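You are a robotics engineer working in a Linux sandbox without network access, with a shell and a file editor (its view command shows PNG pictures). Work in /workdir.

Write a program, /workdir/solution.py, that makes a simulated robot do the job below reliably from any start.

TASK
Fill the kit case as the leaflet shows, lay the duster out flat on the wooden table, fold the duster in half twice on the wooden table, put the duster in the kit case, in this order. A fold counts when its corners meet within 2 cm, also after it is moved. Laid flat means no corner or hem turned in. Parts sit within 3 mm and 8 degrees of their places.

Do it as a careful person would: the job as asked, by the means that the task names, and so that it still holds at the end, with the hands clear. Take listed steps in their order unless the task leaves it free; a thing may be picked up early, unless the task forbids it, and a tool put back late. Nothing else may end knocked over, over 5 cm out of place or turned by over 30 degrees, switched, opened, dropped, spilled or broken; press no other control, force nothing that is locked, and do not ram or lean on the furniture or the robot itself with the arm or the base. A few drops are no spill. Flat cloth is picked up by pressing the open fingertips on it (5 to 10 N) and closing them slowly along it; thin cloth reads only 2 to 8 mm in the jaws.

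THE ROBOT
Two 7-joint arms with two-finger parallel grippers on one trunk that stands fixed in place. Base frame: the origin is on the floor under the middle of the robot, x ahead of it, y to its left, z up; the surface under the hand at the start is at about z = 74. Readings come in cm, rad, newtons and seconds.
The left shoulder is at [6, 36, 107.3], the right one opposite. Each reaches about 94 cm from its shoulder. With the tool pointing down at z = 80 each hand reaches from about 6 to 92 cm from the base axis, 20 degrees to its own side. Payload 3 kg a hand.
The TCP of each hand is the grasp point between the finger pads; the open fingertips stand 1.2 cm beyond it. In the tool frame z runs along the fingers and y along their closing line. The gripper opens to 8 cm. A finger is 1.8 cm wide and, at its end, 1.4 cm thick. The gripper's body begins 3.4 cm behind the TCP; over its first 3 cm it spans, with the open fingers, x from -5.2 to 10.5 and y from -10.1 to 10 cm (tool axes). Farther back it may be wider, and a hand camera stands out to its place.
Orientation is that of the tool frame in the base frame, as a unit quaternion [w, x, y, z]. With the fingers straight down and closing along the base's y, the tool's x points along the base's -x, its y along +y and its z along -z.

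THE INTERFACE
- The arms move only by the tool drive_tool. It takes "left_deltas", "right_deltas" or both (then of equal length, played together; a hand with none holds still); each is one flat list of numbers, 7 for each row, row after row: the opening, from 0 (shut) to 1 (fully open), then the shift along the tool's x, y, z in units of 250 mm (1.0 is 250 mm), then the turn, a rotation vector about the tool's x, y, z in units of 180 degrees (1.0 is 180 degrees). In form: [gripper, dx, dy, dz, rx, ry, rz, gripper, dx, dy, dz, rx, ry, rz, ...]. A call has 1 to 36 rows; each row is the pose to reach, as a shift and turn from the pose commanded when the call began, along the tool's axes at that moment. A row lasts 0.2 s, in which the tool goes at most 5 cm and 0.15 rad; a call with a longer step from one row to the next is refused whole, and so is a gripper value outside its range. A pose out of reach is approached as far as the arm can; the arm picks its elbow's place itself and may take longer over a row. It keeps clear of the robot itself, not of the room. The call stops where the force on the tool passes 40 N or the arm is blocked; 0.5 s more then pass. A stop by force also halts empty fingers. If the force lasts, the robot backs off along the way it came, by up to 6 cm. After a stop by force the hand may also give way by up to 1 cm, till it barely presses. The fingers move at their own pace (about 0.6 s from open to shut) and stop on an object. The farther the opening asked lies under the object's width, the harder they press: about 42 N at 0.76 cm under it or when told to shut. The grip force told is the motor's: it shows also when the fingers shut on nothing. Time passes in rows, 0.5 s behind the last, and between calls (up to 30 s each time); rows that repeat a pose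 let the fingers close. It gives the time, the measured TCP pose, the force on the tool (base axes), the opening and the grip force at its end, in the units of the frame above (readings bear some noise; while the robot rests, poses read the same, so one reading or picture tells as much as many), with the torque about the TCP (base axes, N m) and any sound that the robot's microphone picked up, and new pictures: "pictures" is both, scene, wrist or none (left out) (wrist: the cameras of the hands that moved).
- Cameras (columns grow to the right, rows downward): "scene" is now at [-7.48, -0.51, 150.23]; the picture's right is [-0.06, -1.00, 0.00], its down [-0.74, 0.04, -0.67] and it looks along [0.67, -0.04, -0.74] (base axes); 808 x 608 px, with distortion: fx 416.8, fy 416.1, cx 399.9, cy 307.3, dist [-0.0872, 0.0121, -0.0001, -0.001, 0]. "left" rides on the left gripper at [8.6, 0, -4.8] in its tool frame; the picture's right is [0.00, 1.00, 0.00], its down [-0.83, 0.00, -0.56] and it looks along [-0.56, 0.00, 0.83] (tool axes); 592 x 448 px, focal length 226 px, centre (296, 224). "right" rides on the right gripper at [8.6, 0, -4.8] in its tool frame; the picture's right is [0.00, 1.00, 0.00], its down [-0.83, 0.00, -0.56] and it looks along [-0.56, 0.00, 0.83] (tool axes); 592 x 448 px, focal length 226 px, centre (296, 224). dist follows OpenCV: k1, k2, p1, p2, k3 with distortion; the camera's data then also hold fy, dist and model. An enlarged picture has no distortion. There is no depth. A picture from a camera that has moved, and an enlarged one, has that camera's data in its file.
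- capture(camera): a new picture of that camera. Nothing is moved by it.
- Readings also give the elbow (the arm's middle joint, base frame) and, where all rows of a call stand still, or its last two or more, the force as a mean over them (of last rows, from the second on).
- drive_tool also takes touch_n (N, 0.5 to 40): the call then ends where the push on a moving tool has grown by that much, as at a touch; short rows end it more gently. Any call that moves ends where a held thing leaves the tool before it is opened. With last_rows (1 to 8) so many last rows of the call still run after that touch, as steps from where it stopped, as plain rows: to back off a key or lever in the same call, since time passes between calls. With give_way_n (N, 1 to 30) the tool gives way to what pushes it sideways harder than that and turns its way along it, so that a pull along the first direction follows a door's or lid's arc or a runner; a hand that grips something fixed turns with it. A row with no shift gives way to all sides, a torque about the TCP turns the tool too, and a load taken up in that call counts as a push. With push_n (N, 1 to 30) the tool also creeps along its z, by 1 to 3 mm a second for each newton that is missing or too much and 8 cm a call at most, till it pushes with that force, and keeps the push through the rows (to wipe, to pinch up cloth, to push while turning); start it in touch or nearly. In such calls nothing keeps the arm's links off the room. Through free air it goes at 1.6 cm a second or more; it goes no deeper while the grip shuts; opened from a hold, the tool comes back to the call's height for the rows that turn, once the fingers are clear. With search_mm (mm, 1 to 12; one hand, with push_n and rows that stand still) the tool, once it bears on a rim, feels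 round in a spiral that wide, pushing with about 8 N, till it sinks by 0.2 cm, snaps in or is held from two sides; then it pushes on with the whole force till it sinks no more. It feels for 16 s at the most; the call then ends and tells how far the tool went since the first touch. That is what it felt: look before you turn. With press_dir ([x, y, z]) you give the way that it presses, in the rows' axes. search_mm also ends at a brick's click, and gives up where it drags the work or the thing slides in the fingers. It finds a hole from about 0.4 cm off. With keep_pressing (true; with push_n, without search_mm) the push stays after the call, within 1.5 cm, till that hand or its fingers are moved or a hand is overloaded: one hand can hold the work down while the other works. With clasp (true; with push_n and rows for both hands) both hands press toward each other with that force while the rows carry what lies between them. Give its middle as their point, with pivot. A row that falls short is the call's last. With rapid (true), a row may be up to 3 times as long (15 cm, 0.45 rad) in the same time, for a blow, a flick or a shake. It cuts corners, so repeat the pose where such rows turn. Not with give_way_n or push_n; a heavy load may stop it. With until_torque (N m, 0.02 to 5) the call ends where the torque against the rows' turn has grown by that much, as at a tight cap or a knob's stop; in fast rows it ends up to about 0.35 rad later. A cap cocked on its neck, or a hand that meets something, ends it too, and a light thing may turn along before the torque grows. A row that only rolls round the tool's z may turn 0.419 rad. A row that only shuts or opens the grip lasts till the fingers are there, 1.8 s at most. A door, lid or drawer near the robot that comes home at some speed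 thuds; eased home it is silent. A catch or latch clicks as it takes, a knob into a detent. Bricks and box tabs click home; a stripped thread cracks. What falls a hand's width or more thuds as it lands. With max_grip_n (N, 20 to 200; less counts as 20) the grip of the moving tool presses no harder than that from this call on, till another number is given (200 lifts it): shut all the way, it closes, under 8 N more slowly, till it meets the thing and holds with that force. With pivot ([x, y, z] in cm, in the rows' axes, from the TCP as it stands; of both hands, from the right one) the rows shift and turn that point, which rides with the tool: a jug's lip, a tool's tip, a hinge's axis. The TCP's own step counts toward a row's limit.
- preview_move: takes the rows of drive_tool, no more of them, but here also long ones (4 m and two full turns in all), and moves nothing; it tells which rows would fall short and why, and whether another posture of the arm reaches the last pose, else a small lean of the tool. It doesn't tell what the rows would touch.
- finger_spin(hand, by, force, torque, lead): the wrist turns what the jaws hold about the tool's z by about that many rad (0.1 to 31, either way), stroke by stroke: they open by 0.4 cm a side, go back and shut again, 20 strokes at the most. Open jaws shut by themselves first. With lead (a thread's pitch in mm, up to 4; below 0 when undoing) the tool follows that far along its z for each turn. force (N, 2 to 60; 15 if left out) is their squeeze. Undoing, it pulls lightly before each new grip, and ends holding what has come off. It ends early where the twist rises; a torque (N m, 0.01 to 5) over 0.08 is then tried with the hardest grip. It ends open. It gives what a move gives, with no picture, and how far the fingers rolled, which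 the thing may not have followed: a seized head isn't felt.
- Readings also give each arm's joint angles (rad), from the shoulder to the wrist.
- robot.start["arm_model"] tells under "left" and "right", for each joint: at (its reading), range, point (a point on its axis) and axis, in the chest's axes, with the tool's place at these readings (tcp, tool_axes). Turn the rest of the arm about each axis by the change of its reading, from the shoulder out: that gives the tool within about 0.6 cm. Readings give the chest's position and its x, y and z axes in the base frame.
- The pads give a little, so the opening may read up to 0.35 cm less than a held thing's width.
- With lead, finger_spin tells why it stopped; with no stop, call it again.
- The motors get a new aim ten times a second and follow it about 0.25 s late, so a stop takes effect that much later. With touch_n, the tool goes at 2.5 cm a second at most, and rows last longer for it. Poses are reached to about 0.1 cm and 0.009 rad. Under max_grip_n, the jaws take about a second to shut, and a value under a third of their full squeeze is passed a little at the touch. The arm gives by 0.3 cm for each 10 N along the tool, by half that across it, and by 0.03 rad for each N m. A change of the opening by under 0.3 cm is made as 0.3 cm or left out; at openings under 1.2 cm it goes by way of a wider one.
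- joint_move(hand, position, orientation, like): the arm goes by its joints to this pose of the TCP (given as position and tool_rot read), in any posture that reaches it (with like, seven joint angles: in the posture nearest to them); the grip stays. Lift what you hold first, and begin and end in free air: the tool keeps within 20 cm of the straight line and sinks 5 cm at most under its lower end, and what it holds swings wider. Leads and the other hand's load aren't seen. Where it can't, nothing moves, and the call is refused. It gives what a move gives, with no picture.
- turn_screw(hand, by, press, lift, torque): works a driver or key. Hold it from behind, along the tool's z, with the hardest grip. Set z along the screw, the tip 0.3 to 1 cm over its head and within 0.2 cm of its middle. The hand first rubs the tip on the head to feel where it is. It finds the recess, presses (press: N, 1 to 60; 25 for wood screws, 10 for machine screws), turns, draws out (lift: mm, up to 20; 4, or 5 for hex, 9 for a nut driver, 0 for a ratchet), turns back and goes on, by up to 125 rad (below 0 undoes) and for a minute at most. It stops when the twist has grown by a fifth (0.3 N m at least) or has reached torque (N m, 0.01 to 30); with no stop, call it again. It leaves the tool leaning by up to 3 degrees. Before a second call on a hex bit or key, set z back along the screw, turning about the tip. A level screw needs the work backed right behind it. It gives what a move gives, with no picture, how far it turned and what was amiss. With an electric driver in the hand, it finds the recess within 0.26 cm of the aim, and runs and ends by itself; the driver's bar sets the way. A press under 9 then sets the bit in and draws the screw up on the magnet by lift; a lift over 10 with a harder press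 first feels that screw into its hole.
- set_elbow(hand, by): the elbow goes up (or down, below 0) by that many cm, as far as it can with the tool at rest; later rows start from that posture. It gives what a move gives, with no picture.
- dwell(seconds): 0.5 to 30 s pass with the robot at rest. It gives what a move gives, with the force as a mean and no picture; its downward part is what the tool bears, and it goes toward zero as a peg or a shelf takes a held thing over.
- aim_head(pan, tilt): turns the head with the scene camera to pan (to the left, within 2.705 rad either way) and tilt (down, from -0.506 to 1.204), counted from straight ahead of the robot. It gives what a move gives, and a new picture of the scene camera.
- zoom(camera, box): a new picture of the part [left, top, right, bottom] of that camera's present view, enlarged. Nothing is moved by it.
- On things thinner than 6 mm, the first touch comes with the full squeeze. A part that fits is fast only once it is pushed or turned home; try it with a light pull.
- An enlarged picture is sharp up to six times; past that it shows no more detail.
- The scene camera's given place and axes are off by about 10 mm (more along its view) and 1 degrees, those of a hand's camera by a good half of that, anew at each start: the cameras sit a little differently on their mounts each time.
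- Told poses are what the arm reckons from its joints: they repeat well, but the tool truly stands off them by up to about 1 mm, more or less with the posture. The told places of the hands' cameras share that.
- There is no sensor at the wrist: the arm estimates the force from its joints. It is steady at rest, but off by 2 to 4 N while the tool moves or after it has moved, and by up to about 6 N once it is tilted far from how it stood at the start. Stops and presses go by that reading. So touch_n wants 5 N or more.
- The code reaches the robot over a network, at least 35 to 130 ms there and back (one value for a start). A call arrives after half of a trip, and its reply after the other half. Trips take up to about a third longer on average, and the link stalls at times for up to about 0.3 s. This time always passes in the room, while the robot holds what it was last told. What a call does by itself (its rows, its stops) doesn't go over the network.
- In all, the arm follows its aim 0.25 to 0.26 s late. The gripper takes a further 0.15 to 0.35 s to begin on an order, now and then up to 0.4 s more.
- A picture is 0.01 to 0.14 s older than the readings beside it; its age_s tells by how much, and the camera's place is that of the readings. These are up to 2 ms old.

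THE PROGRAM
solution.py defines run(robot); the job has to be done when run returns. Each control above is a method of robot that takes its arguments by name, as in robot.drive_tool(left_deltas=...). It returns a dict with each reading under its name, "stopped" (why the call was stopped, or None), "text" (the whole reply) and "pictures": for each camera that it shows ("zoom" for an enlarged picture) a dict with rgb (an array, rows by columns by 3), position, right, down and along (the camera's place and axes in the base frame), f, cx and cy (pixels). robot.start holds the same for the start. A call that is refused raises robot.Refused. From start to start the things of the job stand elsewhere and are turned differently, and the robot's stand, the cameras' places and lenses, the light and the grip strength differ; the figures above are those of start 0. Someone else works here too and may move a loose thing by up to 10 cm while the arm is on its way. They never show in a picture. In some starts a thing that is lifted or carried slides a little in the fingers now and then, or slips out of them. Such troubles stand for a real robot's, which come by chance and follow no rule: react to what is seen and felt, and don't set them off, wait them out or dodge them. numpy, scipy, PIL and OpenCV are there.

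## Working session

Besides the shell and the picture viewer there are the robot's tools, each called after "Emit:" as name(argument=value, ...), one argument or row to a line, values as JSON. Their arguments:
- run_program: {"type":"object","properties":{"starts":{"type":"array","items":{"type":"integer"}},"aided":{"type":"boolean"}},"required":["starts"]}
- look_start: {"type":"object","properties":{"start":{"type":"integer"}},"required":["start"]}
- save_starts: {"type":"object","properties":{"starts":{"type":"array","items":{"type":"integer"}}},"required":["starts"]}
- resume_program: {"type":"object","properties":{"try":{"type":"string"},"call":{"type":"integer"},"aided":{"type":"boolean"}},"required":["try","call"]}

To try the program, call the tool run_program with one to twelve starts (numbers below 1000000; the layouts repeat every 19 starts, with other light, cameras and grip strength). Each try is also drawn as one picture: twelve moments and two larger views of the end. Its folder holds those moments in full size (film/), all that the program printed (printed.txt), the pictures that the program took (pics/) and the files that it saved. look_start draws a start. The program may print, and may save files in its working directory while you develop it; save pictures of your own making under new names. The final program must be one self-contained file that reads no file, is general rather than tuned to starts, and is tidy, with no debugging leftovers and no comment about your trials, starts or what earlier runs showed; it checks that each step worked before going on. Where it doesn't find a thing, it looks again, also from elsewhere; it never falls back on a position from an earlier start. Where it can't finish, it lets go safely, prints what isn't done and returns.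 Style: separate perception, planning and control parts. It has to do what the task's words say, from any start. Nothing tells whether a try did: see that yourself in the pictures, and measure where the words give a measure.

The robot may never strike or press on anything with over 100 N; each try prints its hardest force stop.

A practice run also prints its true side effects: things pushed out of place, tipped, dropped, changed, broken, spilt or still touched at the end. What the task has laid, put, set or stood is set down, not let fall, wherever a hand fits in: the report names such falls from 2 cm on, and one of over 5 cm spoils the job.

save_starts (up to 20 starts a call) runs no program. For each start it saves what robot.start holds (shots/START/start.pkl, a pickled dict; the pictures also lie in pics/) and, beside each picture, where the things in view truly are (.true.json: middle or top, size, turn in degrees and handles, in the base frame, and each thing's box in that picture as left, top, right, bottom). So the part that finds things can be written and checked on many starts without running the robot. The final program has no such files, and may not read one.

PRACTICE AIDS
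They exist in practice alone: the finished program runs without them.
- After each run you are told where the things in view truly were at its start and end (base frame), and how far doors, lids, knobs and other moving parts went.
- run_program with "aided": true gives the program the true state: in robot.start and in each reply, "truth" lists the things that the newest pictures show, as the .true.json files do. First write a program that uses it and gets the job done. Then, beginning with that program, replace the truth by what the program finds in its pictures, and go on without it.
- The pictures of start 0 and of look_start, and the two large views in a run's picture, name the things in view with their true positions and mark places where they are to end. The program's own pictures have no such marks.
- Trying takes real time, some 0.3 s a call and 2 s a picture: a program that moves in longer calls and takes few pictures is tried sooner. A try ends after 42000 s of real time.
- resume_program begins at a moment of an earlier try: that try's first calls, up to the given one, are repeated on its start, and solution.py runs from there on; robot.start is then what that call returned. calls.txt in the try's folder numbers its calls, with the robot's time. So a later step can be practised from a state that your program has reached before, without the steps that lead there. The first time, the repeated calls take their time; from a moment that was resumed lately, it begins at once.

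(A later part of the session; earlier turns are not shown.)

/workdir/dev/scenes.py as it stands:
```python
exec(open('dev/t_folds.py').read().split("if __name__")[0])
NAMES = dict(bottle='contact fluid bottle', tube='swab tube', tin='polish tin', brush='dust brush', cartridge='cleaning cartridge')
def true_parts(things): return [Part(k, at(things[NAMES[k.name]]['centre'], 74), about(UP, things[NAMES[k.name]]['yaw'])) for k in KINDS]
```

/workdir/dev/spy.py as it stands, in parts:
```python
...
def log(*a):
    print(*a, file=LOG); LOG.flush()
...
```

```bash
cd /workdir && cat dev/t_lie.py && cat dev/k3.py dev/k2.py && grep -n "cartridge" runs/077_start191/log.txt | cut -c1-260 | tail -n 14 && grep -n "left the tool" runs/0[4-7]*/log.txt | cut -c1-200 | head -30
```

```text
exec(open('dev/scenes.py').read())
rng = np.random.default_rng(int(sys.argv[1])); res = []
for n in range(int(sys.argv[2])):
    i = rng.integers(19); T, case, things = scene(i); T.right += .15; ps = true_parts(things); k = rng.integers(5); kind = KINDS[k]
    d = np.array(things['duster']['centre'])[:2]
    while True:
        s = rng.random() ** 1.5; mid = ps[k].foot[:2] * (1 - s) + case.socket(kind.name)[:2] * s + rng.normal(0, 4, 2)
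        p = attitudes(kind, True)[rng.integers(30)]; p = p.shifted(at(mid - p.middle[:2], case.floor(mid)))
        P = KitPlanner(T, case, ps[k + 1:] + [p], KINDS[:k], [])
        pts = p.place([[0, 0, z] for z in np.linspace(0, kind.height, 6)])
        if min(o.distance(pts) for o in P.obstacles(kind)) > kind.half[0] + .1 and T.holds(pts, 1).all(): break
    parts = {q.kind: q for q in ps[k + 1:] + [p]}; out = []; t = time.time()
    for _ in range(5):
        P = KitPlanner(T, case, list(parts.values()), KINDS[:k], []); plan = P.transfer(parts[kind]) or P.make_way_for(parts[kind])
        if not plan: out.append('NONE'); break
        put = plan.part.gripped(plan.grasp).bring(plan.grasp, plan.goal)
        out.append(f"{plan.part.kind.name[:3]}{'' if plan.in_socket else '*' if plan.goal.tilt < 45 else '_'} p{plan.grasp.angles[1]:.0f}>{put.angles[1]:.0f}"); parts[plan.part.kind] = plan.goal
        if plan.in_socket: break
    res.append(bool(plan and plan.in_socket))
    if not res[-1] or n < 6: print(i, kind.name, 'wall', round(p.middle[1] - T.right, 1), 'case', case.local(p.middle).round(), 'dir', round(bearing(p.axes[:, 2])), out, round(time.time() - t, 1))
print(np.mean(res))
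def run(robot):
    robot = Spy(robot)
    try:
        place = LoggedPlace(robot); place.survey(); log('SURVEY', robot.time); W = LoggedKit(place); arms = place.arms
        rng = np.random.default_rng(int(abs(robot.start['left_position'][0]) * 100)); kind = KINDS[rng.choice([0, 0, 1, 1, 2, 3, 4])]
        place.make_room_for('right'); W.planner(); W.find_parts(False); P = W.planner(); part = W.loose[kind]
        plan = W.aim(P.transfer(part) or P.make_way_for(part))
        if plan and W.take(plan):
            kind = plan.part.kind; s = rng.uniform(.25, .6); now = arms.pose('right'); spot = now.position[:2] * (1 - s) + (place.case.middle + [6, 12]) * s
            place.hop(Pose(at(spot, 92), now.yaw, 0)); p = arms.pose('right'); way = at(unit(place.case.middle + [6, 12] - spot), 0)
            arms.send([{'right': p.shifted(way * k * 1.5).turned([0, 1, 0], 5 * k)} for k in range(1, 7)], [{'right': 0}] * 2 + [{'right': 8}] * 4); W.grip = None
            log('DROPPED', kind.name); W.fit(kind); print('done', robot.time)
        for p in place.case_views(): place.remeasure_case(p, []); break
    except Unfinished as e: print('unfinished', e)
    except Exception: log(traceback.format_exc()); print('crashed')
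    keep_shots(place)
def run(robot):
    robot = Spy(robot)
    try:
        place = LoggedPlace(robot); place.survey(); log('SURVEY', robot.time); LoggedKit(place).run(); print('done', robot.time)
        for p in place.case_views(): place.remeasure_case(p, []); break
    except Unfinished as e: print('unfinished', e)
    except Exception: log(traceback.format_exc()); print('crashed')
    keep_shots(place)
110:PARTS 1 views t 220.5 call 141 {'cartridge': ([63.3, -66.8], 0, ([-0.14, -0.11, 0.0], 0, -0.3))}
111:PLAN ('cartridge', [63.3, -66.8, 79.7], [258.0, -8.0, 0.0], [90.0, -8.0, 0.0], np.True_)
113:CLOSE cartridge 0.86 moved [ 0.02 -0.    0.  ] err ([-0.12, -0.12, 0.0], 0, 0.2)
118:TAKE True cartridge 5.21 5.8
119:LIFTED cartridge 5.21 ([8.97, 1.23, 10.76], 91, 87.2)
121:HELD cartridge 0.0 ([11.61, 14.26, 11.0], 90, -80.4)
122:INSERT False cartridge [ 65.95 -52.6 ] ([54.3, -66.9, 74.8], -100.0, 90)
126:PARTS 2 views t 250.2 call 160 {'cartridge': ([51.3, -66.7], 90, ([0.2, -0.35, 0.05], 90, -0.4))}
134:PARTS 5 views t 272.5 call 176 {'cartridge': ([57.3, -67.2], 90, ([-0.25, 0.2, 0.05], 90, 1.8))}
142:PARTS 5 views t 292.5 call 192 {'cartridge': ([50.7, -66.1], 90, ([-0.31, 0.28, 0.05], 90, 1.7))}
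150:PARTS 5 views t 313.2 call 208 {'cartridge': ([50.9, -66.3], 90, ([-0.12, 0.14, 0.05], 90, 1.9))}
159:PARTS 5 views t 334.7 call 225 {'cartridge': ([57.3, -67.2], 90, ([-0.25, 0.19, 0.05], 90, 2.2))}
167:PARTS 5 views t 355.2 call 241 {'cartridge': ([57.3, -67.3], 90, ([-0.23, 0.05, 0.05], 90, 1.4))}
175:PARTS 5 views t 375.2 call 257 {'cartridge': ([50.8, -66.2], 90, ([-0.28, 0.18, 0.05], 90, 1.6))}
runs/047_start1/log.txt:56:   #79 t=132.8 r2  r [ 61.38 -13.91  83.77] a=[-47   0   0] F=[ 3  0 -1] w=0.0 e=1 STOP in row 2 (right hand): the held thing left the tool; the commanded pose is now the me
runs/047_start1/log.txt:235:   #269 t=536.6 r11 {'push_n': 7.0, 'press_dir': [0.0008356155378808786, -0.00012213080929515132, 0.9999929970314507], 'max_grip_n': 30} l [51.71 26.67 76.3 ] a=[-73   0   
runs/047_start4/log.txt:153:   #184 t=373.3 r2  r [ 31.59 -10.56  80.4 ] a=[10  0  0] F=[ 0 -1 -2] w=0.0 e=-6 STOP in row 2 (right hand): the held thing left the tool; the commanded pose is now the me
runs/047_start4/log.txt:201:   #237 t=475.3 r11 {'push_n': 7.0, 'press_dir': [0.004801402222502565, 0.0009479488481312702, 0.9999869991138188], 'max_grip_n': 30} l [59.85 13.33 75.42] a=[41  0  0] F=[
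runs/047_start6/log.txt:184:   #217 t=412.5 r11 {'push_n': 7.0, 'press_dir': [-0.0005522090778775808, -0.004619180200869755, 0.9999699805233045], 'max_grip_n': 30} l [55.21 37.21 75.68] a=[54  0  0] F
runs/049_start14/log.txt:46:   #69 t=98.4 r4  r [ 48.06 -47.73  84.44] a=[-60   0   0] F=[ 0  0 -2] w=1.86 e=0 STOP in row 4 (right hand): the held thing left the tool; the commanded pose is now the m
runs/049_start18/log.txt:124:   #157 t=166.0 r4  r [ 43.37 -51.31  82.69] a=[-106   -8    0] F=[ 0  0 -1] w=0.0 e=-1 STOP in row 4 (right hand): the held thing left the tool; the commanded pose is now
runs/049_start7/log.txt:68:   #95 t=121.5 r18  r [64.9  -9.16 83.  ] a=[146  44   0] F=[ 0 -1  0] w=0.0 e=-5 STOP in row 18 (right hand): the held thing left the tool; the commanded pose is now the me
runs/049_start7/log.txt:69:HOPFAIL stopped in row 18 (right hand): the held thing left the tool; the commanded pose is now the measured one 0.0
runs/050_start121/log.txt:82:   #108 t=157.9 r6  r [ 84.35 -56.4   85.43] a=[-76 -15   0] F=[ 0 -2 -2] w=1.33 e=2 STOP in row 5 (right hand): the held thing left the tool; the commanded pose is now th
runs/050_start123/log.txt:81:   #133 t=194.4 r10  r [ 75.85 -39.52  94.03] a=[68  0 -1] F=[ 0  0 -1] w=1.25 e=-7 STOP in row 5 (right hand): the held thing left the tool; the commanded pose is now the
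runs/050_start123/log.txt:82:HOPFAIL [ 70.85 -29.96  89.81] [92.65  0.2   0.  ] stopped in row 5 (right hand): the held thing left the tool; the commanded pose is now the measured one
runs/052_start12/log.txt:23:   #45 t=58.3 r7  r [ 55.85 -56.56  88.07] a=[45 10  0] F=[0 0 0] w=2.3 e=-2 STOP in row 6 (right hand): the held thing left the tool; the commanded pose is now the measure
runs/052_start12/log.txt:41:   #64 t=83.4 r25  r [ 51.9  -18.98  93.95] a=[70  0 -1] F=[0 1 1] w=4.92 e=-1 STOP in row 20 (right hand): the held thing left the tool; the commanded pose is now the meas
runs/052_start12/log.txt:42:HOPFAIL [ 49.91 -13.09  86.76] [90.25  0.05  0.  ] stopped in row 20 (right hand): the held thing left the tool; the commanded pose is now the measured one
runs/053_start0/log.txt:160:   #190 t=406.1 r11 {'push_n': 9.0, 'press_dir': [0.34260801077858927, 0.00034782539165339007, 0.93947838185231], 'max_grip_n': 30} l [42.39  4.01 75.75] a=[  0 -20   0] F=
runs/053_start6/log.txt:68:   #93 t=180.0 r11 {'push_n': 7.0, 'press_dir': [-0.20364377438141407, -0.0004017301849966649, 0.9572260872770674], 'max_grip_n': 30} l [74.61 23.19 75.25] a=[44  0  0] F=[-
runs/053_start9/log.txt:94:   #120 t=223.1 r24 {'touch_n': 6} l [ 64.64  17.08 110.  ] a=[-90   0   0] F=[ 0 -3 -2] w=0.14 e=6 | r [ 64.71 -17.33 109.99] a=[52  0  0] F=[0 1 1] w=0.24 e=-2 STOP in row
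runs/054_start12/log.txt:60:   #83 t=152.3 r24 {'touch_n': 6} l [ 55.32  13.73 109.58] a=[-56  12   0] F=[1 0 1] w=0.0 e=1 | r [ 55.33 -13.74 109.44] a=[28 24  0] F=[0 0 0] w=0.35 e=0 STOP in row 6 (l
runs/054_start2/log.txt:46:   #69 t=118.6 r1 {'max_grip_n': 200} l [48.62 30.21 75.58] a=[35 12  0] F=[ 0 -1  0] w=0.0 e=2 STOP in row 1 (left hand): the held thing left the tool; the commanded pose i
runs/054_start2/log.txt:75:   #101 t=178.4 r11 {'push_n': 7.0, 'press_dir': [-0.10422527730343856, -0.0022941276815839104, 0.9886389467901395], 'max_grip_n': 30} l [45.12 32.28 75.39] a=[49 12  0] F=[
runs/054_start7/log.txt:132:   #161 t=296.2 r20  l [ 66.89   9.12 102.34] a=[-172   24    0] F=[ 0 -1  0] w=0.31 e=4 | r [ 50.26 -12.27 102.25] a=[90  0  0] F=[0 1 0] w=0.0 e=1 STOP in row 14 (right h
runs/065_start2/log.txt:71:   #96 t=182.9 r11 {'push_n': 7.0, 'press_dir': [-0.20911665155729484, -0.0029733126172374856, 0.9778824333905803], 'max_grip_n': 30} l [33.4   8.89 75.59] a=[-28  11   0] F
runs/065_start2/log.txt:124:   #152 t=323.4 r11 {'push_n': 7.0, 'press_dir': [0.20543900233328485, -0.005973609397093224, 0.9786516910071098], 'max_grip_n': 30} r [ 59.87 -11.78  75.33] a=[-60 -12   0
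runs/065_start8/log.txt:34:   #57 t=83.8 r11 {'push_n': 7.0, 'press_dir': [-0.10855218788620316, -7.480460696261508e-05, 0.9882711574115852], 'max_grip_n': 30} l [44.65 35.49 75.81] a=[-41  12   0] F=
runs/065_start8/log.txt:126:   #161 t=309.1 r11 {'push_n': 15.0, 'press_dir': [0.17532379850226, -0.004513024456551637, 0.9845004816093251], 'max_grip_n': 30} l [45.43  5.58 75.72] a=[ -1 -10   0] F=[
runs/065_start8/log.txt:218:   #282 t=529.7 r11 {'push_n': 9.0, 'press_dir': [0.3035200854760706, -0.0013445674074460227, 0.9528240917667253], 'max_grip_n': 30} r [57.18  5.9  75.63] a=[170 -18   0] F
runs/066_start15/log.txt:327:   #388 t=763.4 r16  l [ 37.07  20.29 104.01] a=[-60  12   0] F=[-1  0  1] w=0.3 e=-5 | r [ 40.96   0.98 104.03] a=[-36   0   0] F=[0 0 0] w=0.0 e=2 STOP in row 13 (right 
runs/067_start0/log.txt:68:   #93 t=164.6 r11 {'push_n': 7.0, 'press_dir': [0.10348197123656576, -0.0019456314682165913, 0.9887443719265199], 'max_grip_n': 30} l [74.21 17.96 75.39] a=[-20   0   0] F=
runs/067_start0/log.txt:196:   #230 t=429.4 r20  l [ 44.64  20.07 107.03] a=[-121   12    0] F=[-2 -2  1] w=0.0 e=6 | r [ 52.77  -8.56 106.96] a=[-30 -12   0] F=[2 2 0] w=0.23 e=1 STOP in row 18 (left
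```

```bash
cd /workdir && cat src/b_pictures.py src/c_case.py src/d_table.py
```

```text
# =====================================================================================
# Perception
# =====================================================================================

class Picture:
    """A picture free of distortion, with the place and axes of its camera."""

    def __init__(self, rgb, position, axes, f, centre):
        self.rgb, self.position, self.axes, self.f, self.centre = rgb, position, axes, f, centre

    @staticmethod
    def read(data):
        axes = Rotation.from_matrix([data["right"], data["down"], data["along"]]).as_matrix()
        return Picture(np.ascontiguousarray(data["rgb"], np.float32),
                       np.array(data["position"], float), axes, data["f"],
                       np.array([data["cx"], data["cy"]]))

    def remounted(self, mount):
        """The same picture from a camera shifted (cm) and turned (rad) along its own axes."""
        return Picture(self.rgb, self.position + mount[:3] @ self.axes,
                       Rotation.from_rotvec(mount[3:6]).as_matrix() @ self.axes,
                       self.f, self.centre)

    def tinted(self, gains):
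        return Picture(self.rgb * np.float32(gains), self.position, self.axes, self.f, self.centre)

    def above_fingers(self):
        """The part of a hand's whole picture that its fingers leave free."""
        return Picture(self.rgb[:int(0.645 * len(self.rgb))], self.position, self.axes, self.f, self.centre)

    def painted(self, things, colour):
        """The picture with convex things, given by points, painted over."""
        rgb = self.rgb.copy()
        for points in things:
            cv2.fillConvexPoly(rgb, cv2.convexHull(np.int32(self.project(points))), colour.tolist())
        return Picture(rgb, self.position, self.axes, self.f, self.centre)

    @property
    def size(self):
        return np.array(self.rgb.shape[1::-1])

    def project(self, points):
        seen = (np.asarray(points, float) - self.position) @ self.axes.T
        return self.f * seen[..., :2] / np.maximum(seen[..., 2:], 1e-2) + self.centre

    def rays(self, pixels):
        flat = (np.asarray(pixels, float) - self.centre) / self.f
        return np.concatenate([flat, np.ones_like(flat[..., :1])], -1) @ self.axes

    def on_level(self, pixels, z):
        rays = self.rays(pixels)
        return self.position + rays * (z - self.position[2]) / np.minimum(rays[..., 2:], -1e-6)

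    def shows(self, pixels, margin=1.0):
        return np.all((pixels > margin) & (pixels < self.size - margin), axis=-1)

    def sample(self, pixels, image=None):
        where = np.float32(pixels - 0.5)
        return cv2.remap(self.rgb if image is None else image, where[..., 0], where[..., 1],
                         cv2.INTER_LINEAR)

    def box_round(self, points, margin=6):
        pixels = self.project(points)
        low = np.clip(pixels.min(0) - margin, 0, self.size - 16)
        high = np.clip(pixels.max(0) + margin, low + 16, self.size)
        return [int(v) for v in (*low, *high)]


class Plan:
    """A level plane as seen from straight above: rows run along x, columns along y."""

    def __init__(self, picture, low, high, z, cell):
        self.low, self.cell = np.array(low, float), cell
        x, y = np.meshgrid(np.arange(low[0], high[0], cell), np.arange(low[1], high[1], cell),
                           indexing="ij")
        self.places = np.stack([x, y], -1)
        pixels = picture.project(np.stack([x, y, np.full_like(x, z)], -1))
        self.seen = picture.shows(pixels)
        self.rgb = picture.sample(pixels)


def trace_edges(picture, image, points, normals, reach, signed=True):
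    """Finds a model's edges in `image`, within `reach` cm along their normals.

    With `signed`, only steps that rise along the normal count. Returns for each point the
    pixel of the edge, the direction across it, the pixels per cm and the step's strength.
    """
    start = picture.project(points)
    along = (picture.project(points + normals * 0.01) - start) / 0.01
    scale = np.linalg.norm(along, axis=1)
    offsets = np.linspace(-reach, reach, 41)
    pixels = start[:, None] + along[:, None] * offsets[None, :, None]
    profile = picture.sample(pixels, image).reshape(len(points), len(offsets), -1)
    blur = np.clip(0.7 / (np.median(scale) * (offsets[1] - offsets[0])), 0.7, 6)
    slope = ndimage.gaussian_filter1d(profile, blur, axis=1, order=1, mode="nearest") * blur
    slope = np.maximum(slope[..., 0], 0) if signed else np.linalg.norm(slope, axis=2)
    best = np.argmax(slope * (1 - 0.4 * (offsets / reach) ** 2), axis=1).clip(1, len(offsets) - 2)
    before, peak, after = (slope[np.arange(len(points)), best + k] for k in (-1, 0, 1))
    between = np.clip(0.5 * (after - before) / np.maximum(2 * peak - before - after, 1e-6), -1, 1)
    found = offsets[best] + between * (offsets[1] - offsets[0])
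    strength = peak * picture.shows(pixels).all(1) * (np.abs(found) < 0.9 * reach)
    return start + along * found[:, None], along / scale[:, None], scale, strength


def brightness(rgb):
    return rgb.mean(-1)


def blueness(rgb):
    return (rgb[..., 2] - rgb[..., 0]) / (rgb[..., 2] + rgb[..., 0] + 20)


def largest_patch(mask, weight=None):
    labels, count = ndimage.label(mask)
    if count == 0:
        return mask
    sizes = ndimage.sum(mask if weight is None else weight, labels, np.arange(1, count + 1))
    return labels == 1 + np.argmax(sizes)


# The kit case, measured from its middle: x runs from the tray to the rack of sockets.
RACK_Z = TABLE_Z + 4.0
SOCKET_Z = TABLE_Z + 1.4
CASE_HALF = np.array([15.0, 10.8])
RIM_Z = TABLE_Z + 2.6
TRAY_MIDDLE = np.array([-4.3, 0.0])
TRAY_HALF = np.array([10.2, 10.3])
TRAY_Z = TABLE_Z + 0.4
ROW_X = 11.23
HOLES = {"bottle": (8.2, 1.65), "tube": (4.1, 1.25), "tin": (-0.3, 1.95), "brush": (-4.5, 1.0)}
SLOT = (np.array([ROW_X, -8.4]), np.array([2.95, 0.9]))
LABEL = (np.array([7.38, 0.0]), np.array([0.66, 4.5]))
RACK_LOW, RACK_HIGH = np.array([6.23, -10.4]), np.array([14.5, 10.4])


class Case:
    def __init__(self, x, y, yaw):
        self.middle, self.yaw = np.array([x, y]), yaw

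    def place(self, local, z=RACK_Z):
        local = np.asarray(local, float)[..., :2]
        flat = self.middle + local @ about(UP, self.yaw)[:2, :2].T
        return np.concatenate([flat, np.full_like(flat[..., :1], z)], -1)

    def local(self, points):
        return (np.asarray(points, float)[..., :2] - self.middle) @ about(UP, self.yaw)[:2, :2]

    def socket(self, name, z=RACK_Z):
        return self.place([ROW_X, HOLES[name][0]] if name in HOLES else SLOT[0], z)

    def floor(self, place):
        """The height of what lies under a place."""
        local = self.local(place)
        return TABLE_Z if np.any(np.abs(local) > CASE_HALF) else TRAY_Z if local[0] < RACK_LOW[0] else RACK_Z

    def rack_corners(self):
        return self.place(list(itertools.product(*zip(RACK_LOW, RACK_HIGH))))

    def dark_things(self):
        """The corners of the walls, of the rack's face and of the sockets."""
        (x, y), ring = CASE_HALF, np.array([heading(angle) for angle in range(0, 360, 30)])
        square = np.array(list(itertools.product((-1, 1), repeat=2)))
        walls = [((side * x, 0), (0.5, y)) for side in (-1, 1)] + [((0, side * y), (x, 0.5)) for side in (-1, 1)]
        return ([np.vstack([self.place(middle + square * half, z) for z in (TABLE_Z, RIM_Z)]) for middle, half in walls]
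                + [np.vstack([self.place(RACK_LOW * [1, side], z) for z in (TRAY_Z, RACK_Z) for side in (-1, 1)])]
                + [self.place([ROW_X, y] + ring * (radius + 0.2)) for y, radius in HOLES.values()]
                + [self.place(SLOT[0] + square * (SLOT[1] + 0.2))])

    def edges(self, names):
        """Points on the edges of the named sockets, the label and the rack; normals point to the bright side."""
        points, normals = [], []
        ring = np.array([heading(a) for a in range(0, 360, 10)])
        for name in names:
            if name in HOLES:
                points.append([ROW_X, HOLES[name][0]] + HOLES[name][1] * ring)
                normals.append(ring)
        for (middle, half), sign in [(LABEL, -1)] + [(SLOT, 1)] * ("cartridge" in names):
            for normal in (heading(a) for a in range(0, 360, 90)):
                spread = np.linspace(-0.8, 0.8, 10)[:, None] * perp(normal)
                points.append(middle + (normal + spread) * half)
                normals.append(np.tile(sign * normal, (10, 1)))
        points.append(np.linspace((RACK_LOW[0], -9.0), (RACK_LOW[0], 9.0), 20))
        normals.append(np.tile([1.0, 0.0], (20, 1)))
        return self.place(np.vstack(points)), Case(0, 0, self.yaw).place(np.vstack(normals), 0)


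ALL_SOCKETS = (*HOLES, "cartridge")


def match_model(plan, image, model, low, high, yaws):
    """The case at which a model of its area from `low` to `high` best matches an image, and the match."""
    best, cell = (-1.0, None), plan.cell
    for yaw in yaws:
        frame = Case(0, 0, yaw)
        corners = frame.place(list(itertools.product(*zip(low, high))))[:, :2]
        origin = corners.min(0)
        spans = (np.arange(a, b, cell) for a, b in zip(origin, corners.max(0)))
        local = frame.local(np.stack(np.meshgrid(*spans, indexing="ij"), -1))
        inside = np.all((local > low) & (local < high), axis=-1)
        scores = cv2.matchTemplate(np.float32(image), np.float32(model(local)), cv2.TM_CCOEFF_NORMED,
                                   mask=np.float32(inside))
        scores[~np.isfinite(scores) | (scores > 1)] = 0
        if scores.max() > best[0]:
            shift = np.array(np.unravel_index(scores.argmax(), scores.shape)) * cell
            best = (float(scores.max()), Case(*(plan.low + shift - origin), yaw))
    return best[1], best[0]


def rack_shades(local):
    shades = np.full(local.shape[:2], 0.5)
    for y, radius in HOLES.values():
        shades[np.linalg.norm(local - [ROW_X, y], axis=-1) < radius] = 0.15
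    for (middle, half), shade in ((SLOT, 0.15), (LABEL, 0.7)):
        shades[np.all(np.abs(local - middle) < half, axis=-1)] = shade
    return shades


def match_rack(picture, low, high, cell, yaws):
    """The case whose empty rack best matches the picture between `low` and `high`, and the match."""
    plan = Plan(picture, low, high, RACK_Z, cell)
    return match_model(plan, brightness(plan.rgb), rack_shades, RACK_LOW, RACK_HIGH, yaws)


def match_outline(picture, case):
    """The case near the given one whose grey outline best stands out from the wood, and the match."""
    plan = Plan(picture, case.middle - 32, case.middle + 32, RIM_Z, 0.2)
    grey = np.where(plan.seen, np.clip(blueness(plan.rgb), -0.25, -0.05), -0.15)
    return match_model(plan, grey, lambda local: np.all(np.abs(local) < CASE_HALF, axis=-1),
                       -CASE_HALF - 1.5, CASE_HALF + 1.5, case.yaw + np.arange(-30, 31, 2))


def edge_misfit(picture, points, traced):
    """How far (cm) the model's points lie from the edges traced for them."""
    pixels, across, scale, strength = traced
    misfit = ((picture.project(points) - pixels) * across).sum(1) / scale
    return misfit[strength > 0.25 * np.percentile(strength, 70)]


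def trace_rack(picture, guess):
    """The edges of the empty rack in a picture whose camera is only roughly known."""
    corners = guess.rack_corners()[:, :2]
    case, score = match_rack(picture, corners.min(0) - 4, corners.max(0) + 4, 0.12, [guess.yaw])
    if score < 0.6:
        return None
    points, normals = case.edges(ALL_SOCKETS)
    grey, mount = brightness(picture.rgb), np.zeros(6)
    for reach in (0.6, 0.3, 0.2):
        traced = trace_edges(picture.remounted(mount), grey, points, normals, reach)
        mount = optimize.least_squares(
            lambda m: np.r_[edge_misfit(picture.remounted(m), points, traced) / 0.02,
                            m / [3, 3, 3, 0.1, 0.1, 0.1]], mount, loss="soft_l1").x
    return traced


def calibrate(views, guess, fixed=False):
    """The camera's mount and the case's place from (picture, traced edges) of several poses.

    With `fixed`, the case is known to stand at `guess`. Also returns the typical misfit in cm.
    """
    start = np.array([*guess.middle, guess.yaw])
    leeway = np.r_[[0.5] * 3, [0.012] * 3, [0.01] * 3 if fixed else [5.0] * 3]

    def misfits(q):
        points = Case(*(start + q[6:])).edges(ALL_SOCKETS)[0]
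        return np.concatenate([edge_misfit(picture.remounted(q[:6]), points, traced)
                               for picture, traced in views])

    q = optimize.least_squares(lambda q: np.r_[misfits(q) / 0.1, q / leeway], np.zeros(9),
                               loss="soft_l1", x_scale=leeway).x
    return q[:6], Case(*(start + q[6:])), float(np.median(np.abs(misfits(q))))


def refine_case(picture, case, empty):
    """The case moved so that its rack with the sockets that are `empty` fits the picture, or None."""
    grey, leeway = brightness(picture.rgb), np.array([1.0, 1.0, 1.0])
    for reach in (0.6, 0.3, 0.15):
        traced = trace_edges(picture, grey, *case.edges(empty), reach)
        if np.count_nonzero(traced[3]) < 25:
            return None

        def moved(q):
            turned = Case(*case.middle, case.yaw + q[2])
            return Case(*(case.middle + q[:2] + (case.socket("tin") - turned.socket("tin"))[:2]), turned.yaw)

        fit = optimize.least_squares(
            lambda q: np.r_[edge_misfit(picture, moved(q).edges(empty)[0], traced) / (reach / 7), q / leeway],
            np.zeros(3), loss="cauchy")
        case = moved(fit.x)
    return case if np.median(np.abs(fit.fun)) < 2.5 else None


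LEAFLET_WIDTH, LEAFLET_HEIGHT, LEAFLET_DEPTH, LEAFLET_LEAN = 42.0, 26.5, 19.5, 27.0
WOOD = np.float32([160, 125, 85])    # the table's colour, to which pictures are balanced


def hues(rgb):
    """Colour without brightness."""
    return np.log((rgb[..., [0, 2]] + 4) / (rgb[..., [1]] + 4))


def wood_gains(picture):
    """The gains that give the table in this picture its standard colour."""
    rgb = cv2.blur(picture.rgb, (5, 5))[::3, ::3].reshape(-1, 3)
    hue = hues(rgb)
    brown = (hue[:, 0] > 0.1) & (hue[:, 0] < 0.5) & (hue[:, 1] < -0.18) & (hue[:, 1] > -0.8)
    return WOOD / np.median(rgb[brown], axis=0) if brown.sum() > 200 else np.ones(3)


def is_wood(rgb):
    return np.all(np.abs(hues(rgb) - hues(WOOD)) < [0.11, 0.2], axis=-1) & (brightness(rgb) > 55)


class Table:
    """The edges of the table top, and the foot of the leaflet that stands on it."""

    def __init__(self, pictures):
        plans = [Plan(picture, (10, -100), (130, 80), TABLE_Z, 0.3) for picture in pictures]
        wood = np.any([is_wood(plan.rgb) & plan.seen for plan in plans], axis=0)
        wood = ndimage.binary_opening(wood, iterations=3)
        wood &= largest_patch(ndimage.binary_dilation(wood, iterations=10))
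        places = plans[0].places
        rows, columns = (np.flatnonzero(wood.sum(axis) > 40) for axis in (1, 0))
        self.found = len(rows) > 100 and len(columns) > 300
        if not self.found:
            return
        self.front = places[int(np.percentile(wood[:, columns].argmax(0), 60)), 0, 0]
        self.back = places[rows[-1], 0, 0]
        self.left = places[0, columns[-1], 1]
        inside = columns[0] + 5      # the wood goes on into the wall's shade, where only its tint tells it
        tint = np.min([blueness(plan.rgb) * plan.seen for plan in plans], axis=0)[wood[:, inside], :inside]
        wall = np.percentile(tint, 35, axis=0) > 0.65 * blueness(WOOD)
        self.right = places[0, np.flatnonzero(wall).max(initial=0), 1] + plans[0].cell / 2
        paper = sum(plan.seen * (brightness(plan.rgb) > 135) * (np.abs(hues(plan.rgb)[..., 1]) < 0.17)
                    for plan in plans) / np.maximum(sum(plan.seen * 1.0 for plan in plans), 1)
        self.leaflet, match = self.match_leaflet(plans[0], paper * self.holds(places, 1.0))
        self.found = match > 0.3

    def holds(self, points, margin=0.0):
        low, high = np.array([self.front, self.right]), np.array([self.back, self.left])
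        return np.all((points[..., :2] > low + margin) & (points[..., :2] < high - margin), axis=-1)

    @staticmethod
    def match_leaflet(plan, paper):
        """The right and left end of the straight edge at which the paper begins, and the match."""
        best = (0.0, None)
        x, y = np.meshgrid(*[np.arange(-24, 24.1, plan.cell)] * 2, indexing="ij")
        for slant in np.arange(-30, 31, 1.5):
            back = heading(slant)
            behind, along = x * back[0] + y * back[1], np.abs(y * back[0] - x * back[1])
            strip = (behind > 0) & (behind < 2) & (along < LEAFLET_WIDTH / 2)
            before = (behind < 0) & (behind > -2) & (along < LEAFLET_WIDTH / 2)
            kernel = np.float32(strip / strip.sum() - before / before.sum())
            scores = cv2.filter2D(np.float32(paper), -1, kernel, borderType=cv2.BORDER_CONSTANT)
            if scores.max() > best[0]:
                middle = plan.places[np.unravel_index(scores.argmax(), scores.shape)] - 0.5 * back
                best = (scores.max(), middle + np.outer([-0.5, 0.5], perp(back)) * LEAFLET_WIDTH)
        return best[1], best[0]

    def hidden(self, eye, places, z):
        """Whether the leaflet, or the table under it, is what is seen from `eye` toward places at height z."""
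        right, left = self.leaflet
        back = -perp(unit(left - right))
        corners = [at(end + back * depth, TABLE_Z + up) for end in (right, left) for depth, up in (
            (0, 0), (LEAFLET_DEPTH, 0), (LEAFLET_HEIGHT * np.tan(np.radians(LEAFLET_LEAN)), LEAFLET_HEIGHT))]
        shadow = [(eye + (corner - eye) * (eye[2] - z) / max(eye[2] - corner[2], 1.0))[:2] for corner in corners]
        faces = spatial.ConvexHull(shadow).equations
        return np.all(places @ faces[:, :2].T + faces[:, 2] < 0, axis=-1)

    def clear_to(self, right, left):
        """How far back the table is bare of the leaflet between these two values of y."""
        foot = np.linspace(*self.leaflet, 43)
        return min([self.back, *foot[(foot[:, 1] > right) & (foot[:, 1] < left), 0]])
```

```bash
cd /workdir && cat dev/scenes.py && (timeout 500 python3 dev/t_lie.py 1 70 > /tmp/lie1.txt 2>&1 &) ; (timeout 500 python3 dev/t_lie.py 2 70 > /tmp/lie2.txt 2>&1 &) ; grep -h "^REL\|^FOLDED\|^SCOOP\|^AIM\|^PINCH fold2" runs/077_start199/log.txt runs/077_start197/log.txt | cut -c1-220
```

```text
exec(open('dev/t_folds.py').read().split("if __name__")[0])
NAMES = dict(bottle='contact fluid bottle', tube='swab tube', tin='polish tin', brush='dust brush', cartridge='cleaning cartridge')
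def true_parts(things): return [Part(k, at(things[NAMES[k.name]]['centre'], 74), about(UP, things[NAMES[k.name]]['yaw'])) for k in KINDS]
REL flat [78.4 21.2 74.1] [[-33.8, 0.5, 0.0], [-32.9, -33.2, 0.4], [0.1, -32.5, 0.6]] max 47.3 top 75.0 [7.98, 7.98] call 308
REL carried [37.4 17.8 76. ] [[-0.4, 0.6, 0.3], [0.3, -33.0, 0.3], [1.3, -33.2, 0.5]] max 33.8 top 92.9 [0.3, 0.3] call 316
REL carried [45.4 18.  74.1] [[0.2, 0.5, 0.0], [0.2, -33.2, 0.8], [0.3, -33.6, 0.0]] max 34.1 top 76.0 [0.3, 0.3] call 318
FOLDED fold2 [16.5 32.9 16.5 33.6] 555 slant -0.3 [[46.0, 18.1], [45.8, -15.5]]
REL look [46.  17.9 74.1] [[0.2, 0.6, 0.0], [0.2, -33.1, 0.8], [0.2, -33.5, 0.0]] max 34.1 top 74.9 [8.01, 7.98] call 324
FOLDED fold2 [16.5 33.5 16.5 33.4] 558 slant -11.4 [[44.4, 17.5], [37.8, -15.2]]
REL look [44.2 17.3 74.1] [[0.2, 0.6, 0.0], [-6.3, -32.3, 0.5], [-6.2, -32.6, -0.7]] max 33.8 top 74.9 [7.98, 8.01] call 337
SCOOP fold2 True left 0.27
REL scooped [44.1 17.2 74.1] [[0.2, 0.5, 0.0], [-4.7, -31.7, 3.9], [-4.6, -31.8, 3.9]] max 32.9 top 78.0 [0.27, 8.01] call 348
PINCH fold2 0.0 {'right': 0.69} [(5.0, 9.0, [169, -16, 0], 39, 0.735)]
REL carried [45.8 16.4 74.1] [[0.4, 0.4, 0.0], [-3.1, -15.3, 16.8], [-2.9, -15.4, 17.0]] max 23.4 top 91.1 [0.27, 0.69] call 357
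REL top [45.8 16.4 74.1] [[0.4, 0.4, 0.0], [-3.1, -15.3, 16.8], [-2.9, -15.4, 17.0]] max 23.4 top 91.1 [0.27, 0.69] call 358
AIM True [44.39 17.54] [60.52 14.34] -> [46.16 16.59] [61.83 10.96]
REL carried [46.  16.6 74.1] [[0.4, 0.5, 0.0], [0.9, -1.5, 3.8], [1.1, -1.5, 4.0]] max 4.5 top 78.1 [0.27, 0.69] call 362
FOLDED stow [16.6 16.7 16.7 16.6] 281 slant -20.2 [[46.2, 17.0], [40.4, 1.5]]
REL look [46.  16.8 74.1] [[0.4, 0.4, 0.0], [0.3, 0.4, 0.7], [0.4, 0.3, 1.0]] max 1.1 top 76.1 [7.98, 8.01] call 380
FOLDED stow [16.6 16.7 16.7 16.7] 282 slant -2.4 [[38.1, 11.5], [37.3, -5.2]]
REL look [38.2 11.1 73.4] [[0.2, 0.6, 0.2], [-0.1, 0.6, 0.9], [-0.2, 0.2, 1.3]] max 1.3 top 76.1 [7.98, 8.01] call 394
FOLDED stow [16.6 16.6 16.6 16.7] 280 slant -0.3 [[37.7, 10.7], [37.4, -6.0]]
REL look [37.8 10.4 73.1] [[0.1, 0.6, 0.3], [-0.2, 0.5, 0.9], [-0.3, 0.1, 1.3]] max 1.3 top 76.1 [7.98, 8.01] call 408
SCOOP stow True right 0.45
REL scooped [38.5  9.2 78.1] [[0.3, 0.5, 0.5], [0.3, 0.6, 0.7], [0.1, 0.0, 1.0]] max 1.0 top 79.1 [7.98, 0.45] call 419
REL carried [ 62.3 -40.  103.9] [[0.5, 0.5, 0.4], [0.6, 0.4, 0.6], [0.9, -0.4, 0.5]] max 1.1 top 104.5 [7.98, 0.45] call 422
REL carried [ 50.3 -28.3  78.7] [[0.4, 0.5, 0.3], [0.5, 0.5, 0.5], [0.8, -0.3, 0.7]] max 1.1 top 79.4 [7.98, 0.45] call 424
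FOLDED stowed [16.8 15.8 16.9 16.6] 276 slant -3.8 [[47.9, -24.8], [46.7, -41.3]]
REL look [ 47.5 -25.3  74.5] [[0.7, 0.6, 0.0], [0.9, 0.4, 0.5], [0.6, -0.3, 1.2]] max 1.5 top 76.6 [7.98, 8.01] call 433
REL flat [81.9 21.9 75.4] [[-32.4, -0.4, -1.3], [-31.8, -34.0, -1.0], [1.6, -31.8, -1.3]] max 46.6 top 75.4 [8.0, 8.0] call 489
REL carried [44.9 16.9 74.7] [[-0.8, 0.5, 3.4], [-2.3, -31.9, 1.4], [-1.5, -32.4, 1.8]] max 32.9 top 92.8 [0.26, 0.26] call 497
REL carried [49.  17.1 74.1] [[3.1, 1.2, 0.0], [1.2, -32.1, 0.6], [1.8, -33.2, 0.4]] max 34.4 top 76.1 [0.26, 0.24] call 499
FOLDED fold2 [16.1 33.  17.8 34.2] 572 slant 0.5 [[49.8, 18.2], [51.0, -16.0]]
REL look [49.8 17.2 74.1] [[3.2, 1.3, 0.0], [0.7, -32.1, 0.6], [1.2, -33.2, 0.4]] max 34.6 top 75.8 [8.0, 7.96] call 505
FOLDED fold2 [16.1 33.4 17.6 33.9] 573 slant -10.8 [[48.0, 18.1], [42.5, -15.4]]
REL look [47.8 17.3 74.1] [[3.4, 0.7, 0.0], [-5.7, -31.5, 0.0], [-5.4, -32.7, -0.3]] max 34.5 top 75.7 [8.0, 7.96] call 518
SCOOP fold2 True left 0.27
REL scooped [47.8 17.2 74.1] [[3.3, 0.7, 0.0], [-4.7, -30.7, 3.6], [-4.1, -31.4, 3.9]] max 33.2 top 78.0 [0.27, 7.96] call 529
PINCH fold2 0.0 {'right': 0.54} [(5.0, 9.0, [169, -16, 0], 44, 0.806)]
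REL carried [49.2 16.5 74.1] [[3.4, 0.3, 0.0], [-3.7, -14.9, 16.3], [-2.9, -15.2, 17.0]] max 23.9 top 91.1 [0.26, 0.53] call 539
REL top [49.2 16.4 74.1] [[3.4, 0.4, 0.0], [-3.7, -14.8, 16.3], [-2.8, -15.1, 16.9]] max 23.8 top 91.0 [0.26, 0.53] call 540
AIM True [47.98 18.11] [65.22 14.47] -> [50.19 16.66] [66.19 12.06]
REL carried [49.3 16.7 74.1] [[3.5, 0.4, 0.0], [0.1, -1.7, 3.6], [1.1, -1.4, 4.2]] max 5.4 top 78.3 [0.26, 0.54] call 544
FOLDED stow [16.7 16.6 18.2 16.7] 293 slant -16.5 [[49.6, 17.6], [45.0, 1.6]]
REL look [49.1 16.8 74.1] [[3.6, 0.4, 0.0], [0.3, 0.7, 0.1], [0.7, 0.9, 0.4]] max 3.6 top 76.5 [8.0, 8.0] call 561
FOLDED stow [16.8 16.8 17.7 16.9] 292 slant -0.4 [[42.8, 10.6], [42.3, -6.3]]
REL look [42.8  9.7 72.8] [[2.7, 1.5, 1.3], [-0.4, 0.8, 0.7], [-0.1, 1.1, 1.1]] max 3.4 top 76.4 [8.0, 8.0] call 575
SCOOP stow True right 0.36
REL scooped [43.1  8.8 77.9] [[2.3, 2.0, -1.9], [0.1, 0.7, 0.8], [0.4, 1.0, 1.1]] max 3.7 top 79.0 [8.0, 0.36] call 586
FOLDED stow [16.8 16.8 17.3 16.8] 287 slant -2.7 [[43.1, 11.2], [41.6, -5.6]]
REL look [43.3 10.2 72.1] [[2.1, 1.6, 2.0], [-0.7, 0.9, 0.9], [-0.7, 1.1, 1.3]] max 3.3 top 76.4 [8.0, 7.96] call 592
FOLDED stow [16.9 16.9 16.8 16.8] 284 slant -0.9 [[42.9, 10.7], [41.5, -6.1]]
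REL look [44.3  9.5 70.9] [[0.4, 1.8, 3.1], [-2.0, 1.0, 1.5], [-2.1, 1.2, 1.9]] max 3.6 top 76.4 [8.0, 7.96] call 607
FOLDED stow [16.6 16.8 16.3 16.9] 276 slant -0.3 [[42.8, 10.6], [41.5, -6.3]]
REL look [44.3  9.4 70.8] [[-0.1, 1.8, 2.9], [-2.3, 0.9, 1.1], [-2.5, 1.1, 1.5]] max 3.4 top 76.4 [8.0, 7.96] call 621
SCOOP stow True right 0.4
REL scooped [44.5  7.8 75.7] [[-0.3, 2.4, 0.3], [-2.9, 1.7, 2.7], [-2.8, 1.6, 3.4]] max 4.7 top 79.1 [8.0, 0.4] call 631
REL carried [ 67.1 -40.3 101. ] [[-0.2, 1.9, 1.1], [-0.8, -0.2, 4.3], [-0.4, -0.4, 4.6]] max 4.6 top 105.6 [8.0, 0.39] call 634
REL carried [ 56.1 -28.8  75.7] [[-0.6, 2.0, 0.6], [-1.6, 0.4, 4.1], [-1.3, 0.4, 4.5]] max 4.7 top 80.2 [8.0, 0.4] call 636
FOLDED stowed [17.4 16.4 15.7 16.5] 275 slant 2.4 [[52.0, -25.0], [51.8, -41.5]]
REL look [ 54.4 -26.4  74.5] [[0.4, 2.0, 0.0], [-2.4, 0.7, 1.2], [-2.0, 0.9, 2.6]] max 3.7 top 77.2 [8.0, 8.0] call 645
```

```bash
cd /workdir && python3 - <<'E'
import glob,re
rows=[]
for f in glob.glob('runs/0[5-7]*/log.txt'):
    if int(f[5:8])<54: continue
    for l in open(f):
        m=re.match(r'LOOK \d+ (\S+) t \S+ call \d+ area (\d+) short (\S+) \((\[\[.*\]\]), (\S+), (\S+)\)',l)
        if m and int(m[2])>1030: rows.append((float(m[3]),int(m[2]),m[5],max(c[2] for c in eval(m[4])),float(m[6])))
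rows.sort()
for r in rows:
    if r[0]<1.7: print(r,end=' ')
print(len(rows))
E
cat /tmp/lie1.txt /tmp/lie2.txt
```

```text
(0.2, 1102, '1.0', 75.0, 75.0) (0.2, 1106, '1.0', 74.8, 74.8) (0.2, 1107, '1.0', 74.6, 74.6) (0.2, 1109, '1.0', 74.4, 74.7) (0.3, 1092, '0.99', 74.7, 74.9) (0.3, 1092, '0.99', 75.2, 75.2) (0.3, 1095, '0.99', 75.4, 75.4) (0.3, 1095, '1.0', 74.8, 74.8) (0.3, 1096, '0.99', 74.1, 75.0) (0.3, 1097, '0.98', 74.5, 75.1) (0.3, 1097, '0.98', 74.9, 74.9) (0.3, 1097, '1.0', 74.6, 74.6) (0.3, 1098, '1.0', 74.1, 74.7) (0.3, 1099, '0.98', 75.0, 75.2) (0.3, 1102, '0.98', 74.1, 74.8) (0.3, 1102, '1.0', 74.3, 74.7) (0.3, 1103, '0.98', 74.1, 74.8) (0.3, 1103, '0.98', 74.1, 74.8) (0.3, 1103, '0.98', 74.1, 74.8) (0.3, 1104, '0.99', 74.9, 75.0) (0.3, 1105, '1.0', 74.2, 74.8) (0.3, 1106, '1.0', 74.4, 74.6) (0.3, 1112, '1.0', 74.5, 75.3) (0.4, 1088, '0.98', 74.6, 74.8) (0.4, 1091, '0.99', 74.4, 75.2) (0.4, 1095, '1.0', 74.4, 74.6) (0.4, 1096, '0.99', 75.4, 75.4) (0.4, 1099, '0.99', 74.7, 74.9) (0.4, 1099, '1.0', 74.6, 75.2) (0.4, 1100, '0.99', 74.6, 75.0) (0.4, 1101, '0.99', 75.3, 75.3) (0.4, 1103, '1.0', 75.1, 75.1) (0.4, 1103, '1.0', 75.6, 75.6) (0.4, 1104, '1.0', 74.2, 74.7) (0.5, 1074, '0.97', 75.2, 75.2) (0.5, 1083, '0.98', 75.3, 75.3) (0.5, 1083, '0.99', 74.1, 74.8) (0.5, 1087, '0.98', 74.7, 75.0) (0.5, 1089, '0.98', 75.2, 75.2) (0.5, 1091, '0.99', 74.4, 74.8) (0.5, 1095, '0.98', 75.1, 75.1) (0.5, 1100, '0.99', 74.2, 74.8) (0.5, 1100, '0.99', 74.6, 75.6) (0.5, 1107, '1.0', 74.1, 74.6) (0.6, 1093, '0.98', 74.3, 75.2) (0.6, 1097, '0.99', 75.3, 75.3) (0.6, 1099, '0.99', 74.7, 75.2) (0.6, 1109, '1.0', 74.9, 74.9) (0.7, 1063, '0.96', 74.9, 75.4) (0.7, 1067, '0.97', 74.5, 75.2) (0.7, 1071, '0.97', 74.6, 75.3) (0.7, 1083, '0.98', 75.0, 75.6) (0.7, 1085, '0.99', 74.9, 75.3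) (0.7, 1086, '0.98', 75.4, 75.8) (0.7, 1086, '0.99', 74.8, 74.8) (0.7, 1092, '0.99', 74.3, 75.8) (0.7, 1092, '0.99', 74.9, 75.4) (0.8, 1044, '0.94', 75.0, 75.4) (0.8, 1067, '0.95', 75.1, 75.7) (0.8, 1074, '0.97', 75.4, 75.4) (0.8, 1077, '0.97', 74.8, 75.6) (0.8, 1077, '0.97', 75.4, 75.6) (0.8, 1082, '0.97', 74.9, 75.6) (0.8, 1096, '0.99', 74.1, 75.0) (0.8, 1104, '1.0', 74.9, 74.9) (0.9, 1057, '0.96', 74.1, 75.7) (0.9, 1061, '0.96', 74.6, 75.4) (0.9, 1064, '0.95', 76.1, 76.1) (0.9, 1066, '0.97', 74.8, 75.6) (0.9, 1071, '0.96', 74.8, 75.4) (0.9, 1080, '0.99', 74.4, 75.2) (0.9, 1084, '0.98', 75.2, 75.6) (0.9, 1092, '0.99', 75.0, 75.0) (0.9, 1102, '1.0', 75.0, 75.0) (0.9, 1108, '1.0', 74.9, 74.9) (1.0, 1046, '0.94', 75.8, 75.8) (1.0, 1055, '0.95', 75.1, 75.6) (1.0, 1062, '0.96', 75.2, 75.6) (1.0, 1064, '0.95', 75.4, 75.6) (1.0, 1065, '0.96', 75.2, 75.3) (1.0, 1069, '0.96', 75.5, 75.5) (1.0, 1073, '0.97', 75.1, 75.6) (1.0, 1077, '0.98', 75.2, 75.5) (1.0, 1084, '0.98', 74.8, 75.6) (1.0, 1089, '0.98', 74.9, 75.6) (1.0, 1094, '0.98', 74.1, 75.3) (1.0, 1099, '1.0', 74.1, 75.2) (1.1, 1058, '0.95', 74.7, 75.6) (1.1, 1058, '0.97', 75.3, 75.6) (1.1, 1062, '0.96', 74.4, 75.7) (1.1, 1064, '0.97', 74.1, 74.9) (1.1, 1066, '0.96', 76.0, 76.0) (1.1, 1067, '0.97', 75.6, 75.6) (1.1, 1068, '0.96', 74.9, 75.7) (1.1, 1078, '0.98', 74.8, 75.6) (1.1, 1095, '0.99', 74.8, 74.9) (1.2, 1031, '0.93', 75.4, 75.9) (1.2, 1046, '0.96', 74.6, 74.8) (1.2, 1047, '0.95', 74.2, 75.0) (1.2, 1047, '0.95', 74.5, 74.8) (1.2, 1047, '0.95', 74.5, 75.6) (1.2, 1048, '0.95', 74.1, 74.7) (1.2, 1048, '0.95', 74.4, 74.8) (1.2, 1048, '0.96', 74.6, 74.8) (1.2, 1050, '0.95', 74.4, 75.5) (1.2, 1051, '0.95', 74.1, 75.7) (1.2, 1051, '0.95', 75.2, 75.6) (1.2, 1051, '0.96', 74.1, 75.6) (1.2, 1051, '0.96', 74.3, 74.9) (1.2, 1053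, '0.96', 74.4, 75.4) (1.2, 1054, '0.95', 74.6, 75.0) (1.2, 1054, '0.96', 74.6, 74.8) (1.2, 1055, '0.96', 75.0, 75.3) (1.2, 1056, '0.94', 75.0, 75.7) (1.2, 1059, '0.96', 74.8, 75.4) (1.2, 1071, '0.98', 74.1, 75.7) (1.2, 1078, '0.98', 75.3, 75.3) (1.2, 1081, '0.98', 74.1, 75.8) (1.2, 1091, '0.98', 74.9, 74.9) (1.2, 1094, '1.0', 75.4, 75.5) (1.2, 1100, '0.99', 74.9, 74.9) (1.2, 1104, '1.0', 74.7, 74.8) (1.2, 1105, '1.0', 74.8, 75.6) (1.2, 1107, '1.0', 74.8, 75.2) (1.3, 1035, '0.94', 74.1, 74.9) (1.3, 1039, '0.94', 75.2, 75.5) (1.3, 1046, '0.96', 75.3, 75.6) (1.3, 1047, '0.95', 74.6, 75.6) (1.3, 1051, '0.95', 74.4, 75.5) (1.3, 1059, '0.96', 74.5, 75.6) (1.3, 1073, '0.97', 74.3, 75.8) (1.3, 1075, '0.97', 74.1, 75.7) (1.3, 1097, '0.99', 75.5, 75.5) (1.3, 1099, '0.99', 75.4, 75.4) (1.3, 1106, '1.0', 75.4, 75.4) (1.4, 1031, '0.94', 74.8, 75.4) (1.4, 1032, '0.95', 74.7, 75.3) (1.4, 1035, '0.94', 74.7, 75.5) (1.4, 1038, '0.93', 74.6, 75.0) (1.4, 1039, '0.96', 74.6, 74.9) (1.4, 1051, '0.96', 75.4, 75.4) (1.4, 1056, '0.94', 74.6, 76.2) (1.4, 1062, '0.96', 75.2, 76.0) (1.4, 1070, '0.98', 74.4, 75.7) (1.4, 1086, '0.99', 75.3, 75.3) (1.4, 1110, '1.0', 75.3, 75.3) (1.4, 1112, '1.0', 75.3, 75.3) (1.5, 1032, '0.94', 74.5, 75.3) (1.5, 1036, '0.93', 74.1, 75.3) (1.5, 1045, '0.94', 75.0, 75.7) (1.5, 1050, '0.95', 75.8, 75.8) (1.5, 1053, '0.96', 75.3, 76.1) (1.5, 1069, '0.96', 75.3, 76.5) (1.5, 1072, '0.98', 75.4, 75.5) (1.5, 1074, '0.97', 75.3, 75.6) (1.5, 1078, '0.98', 75.3, 75.6) (1.5, 1092, '0.99', 75.4, 75.4) (1.6, 1034, '0.92', 74.4, 76.2) (1.6, 1051, '0.96', 74.2, 75.9) (1.6, 1065, '0.97', 74.4, 75.6) (1.6, 1105, '0.99', 74.1, 75.0) (1.6, 1106, '0.99', 74.1, 75.0) (1.6, 1106, '0.99', 75.3, 75.3) (1.6, 1108, '0.99', 75.3, 75.3) (1.6, 1109, '0.99', 75.3, 75.3) 187
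```

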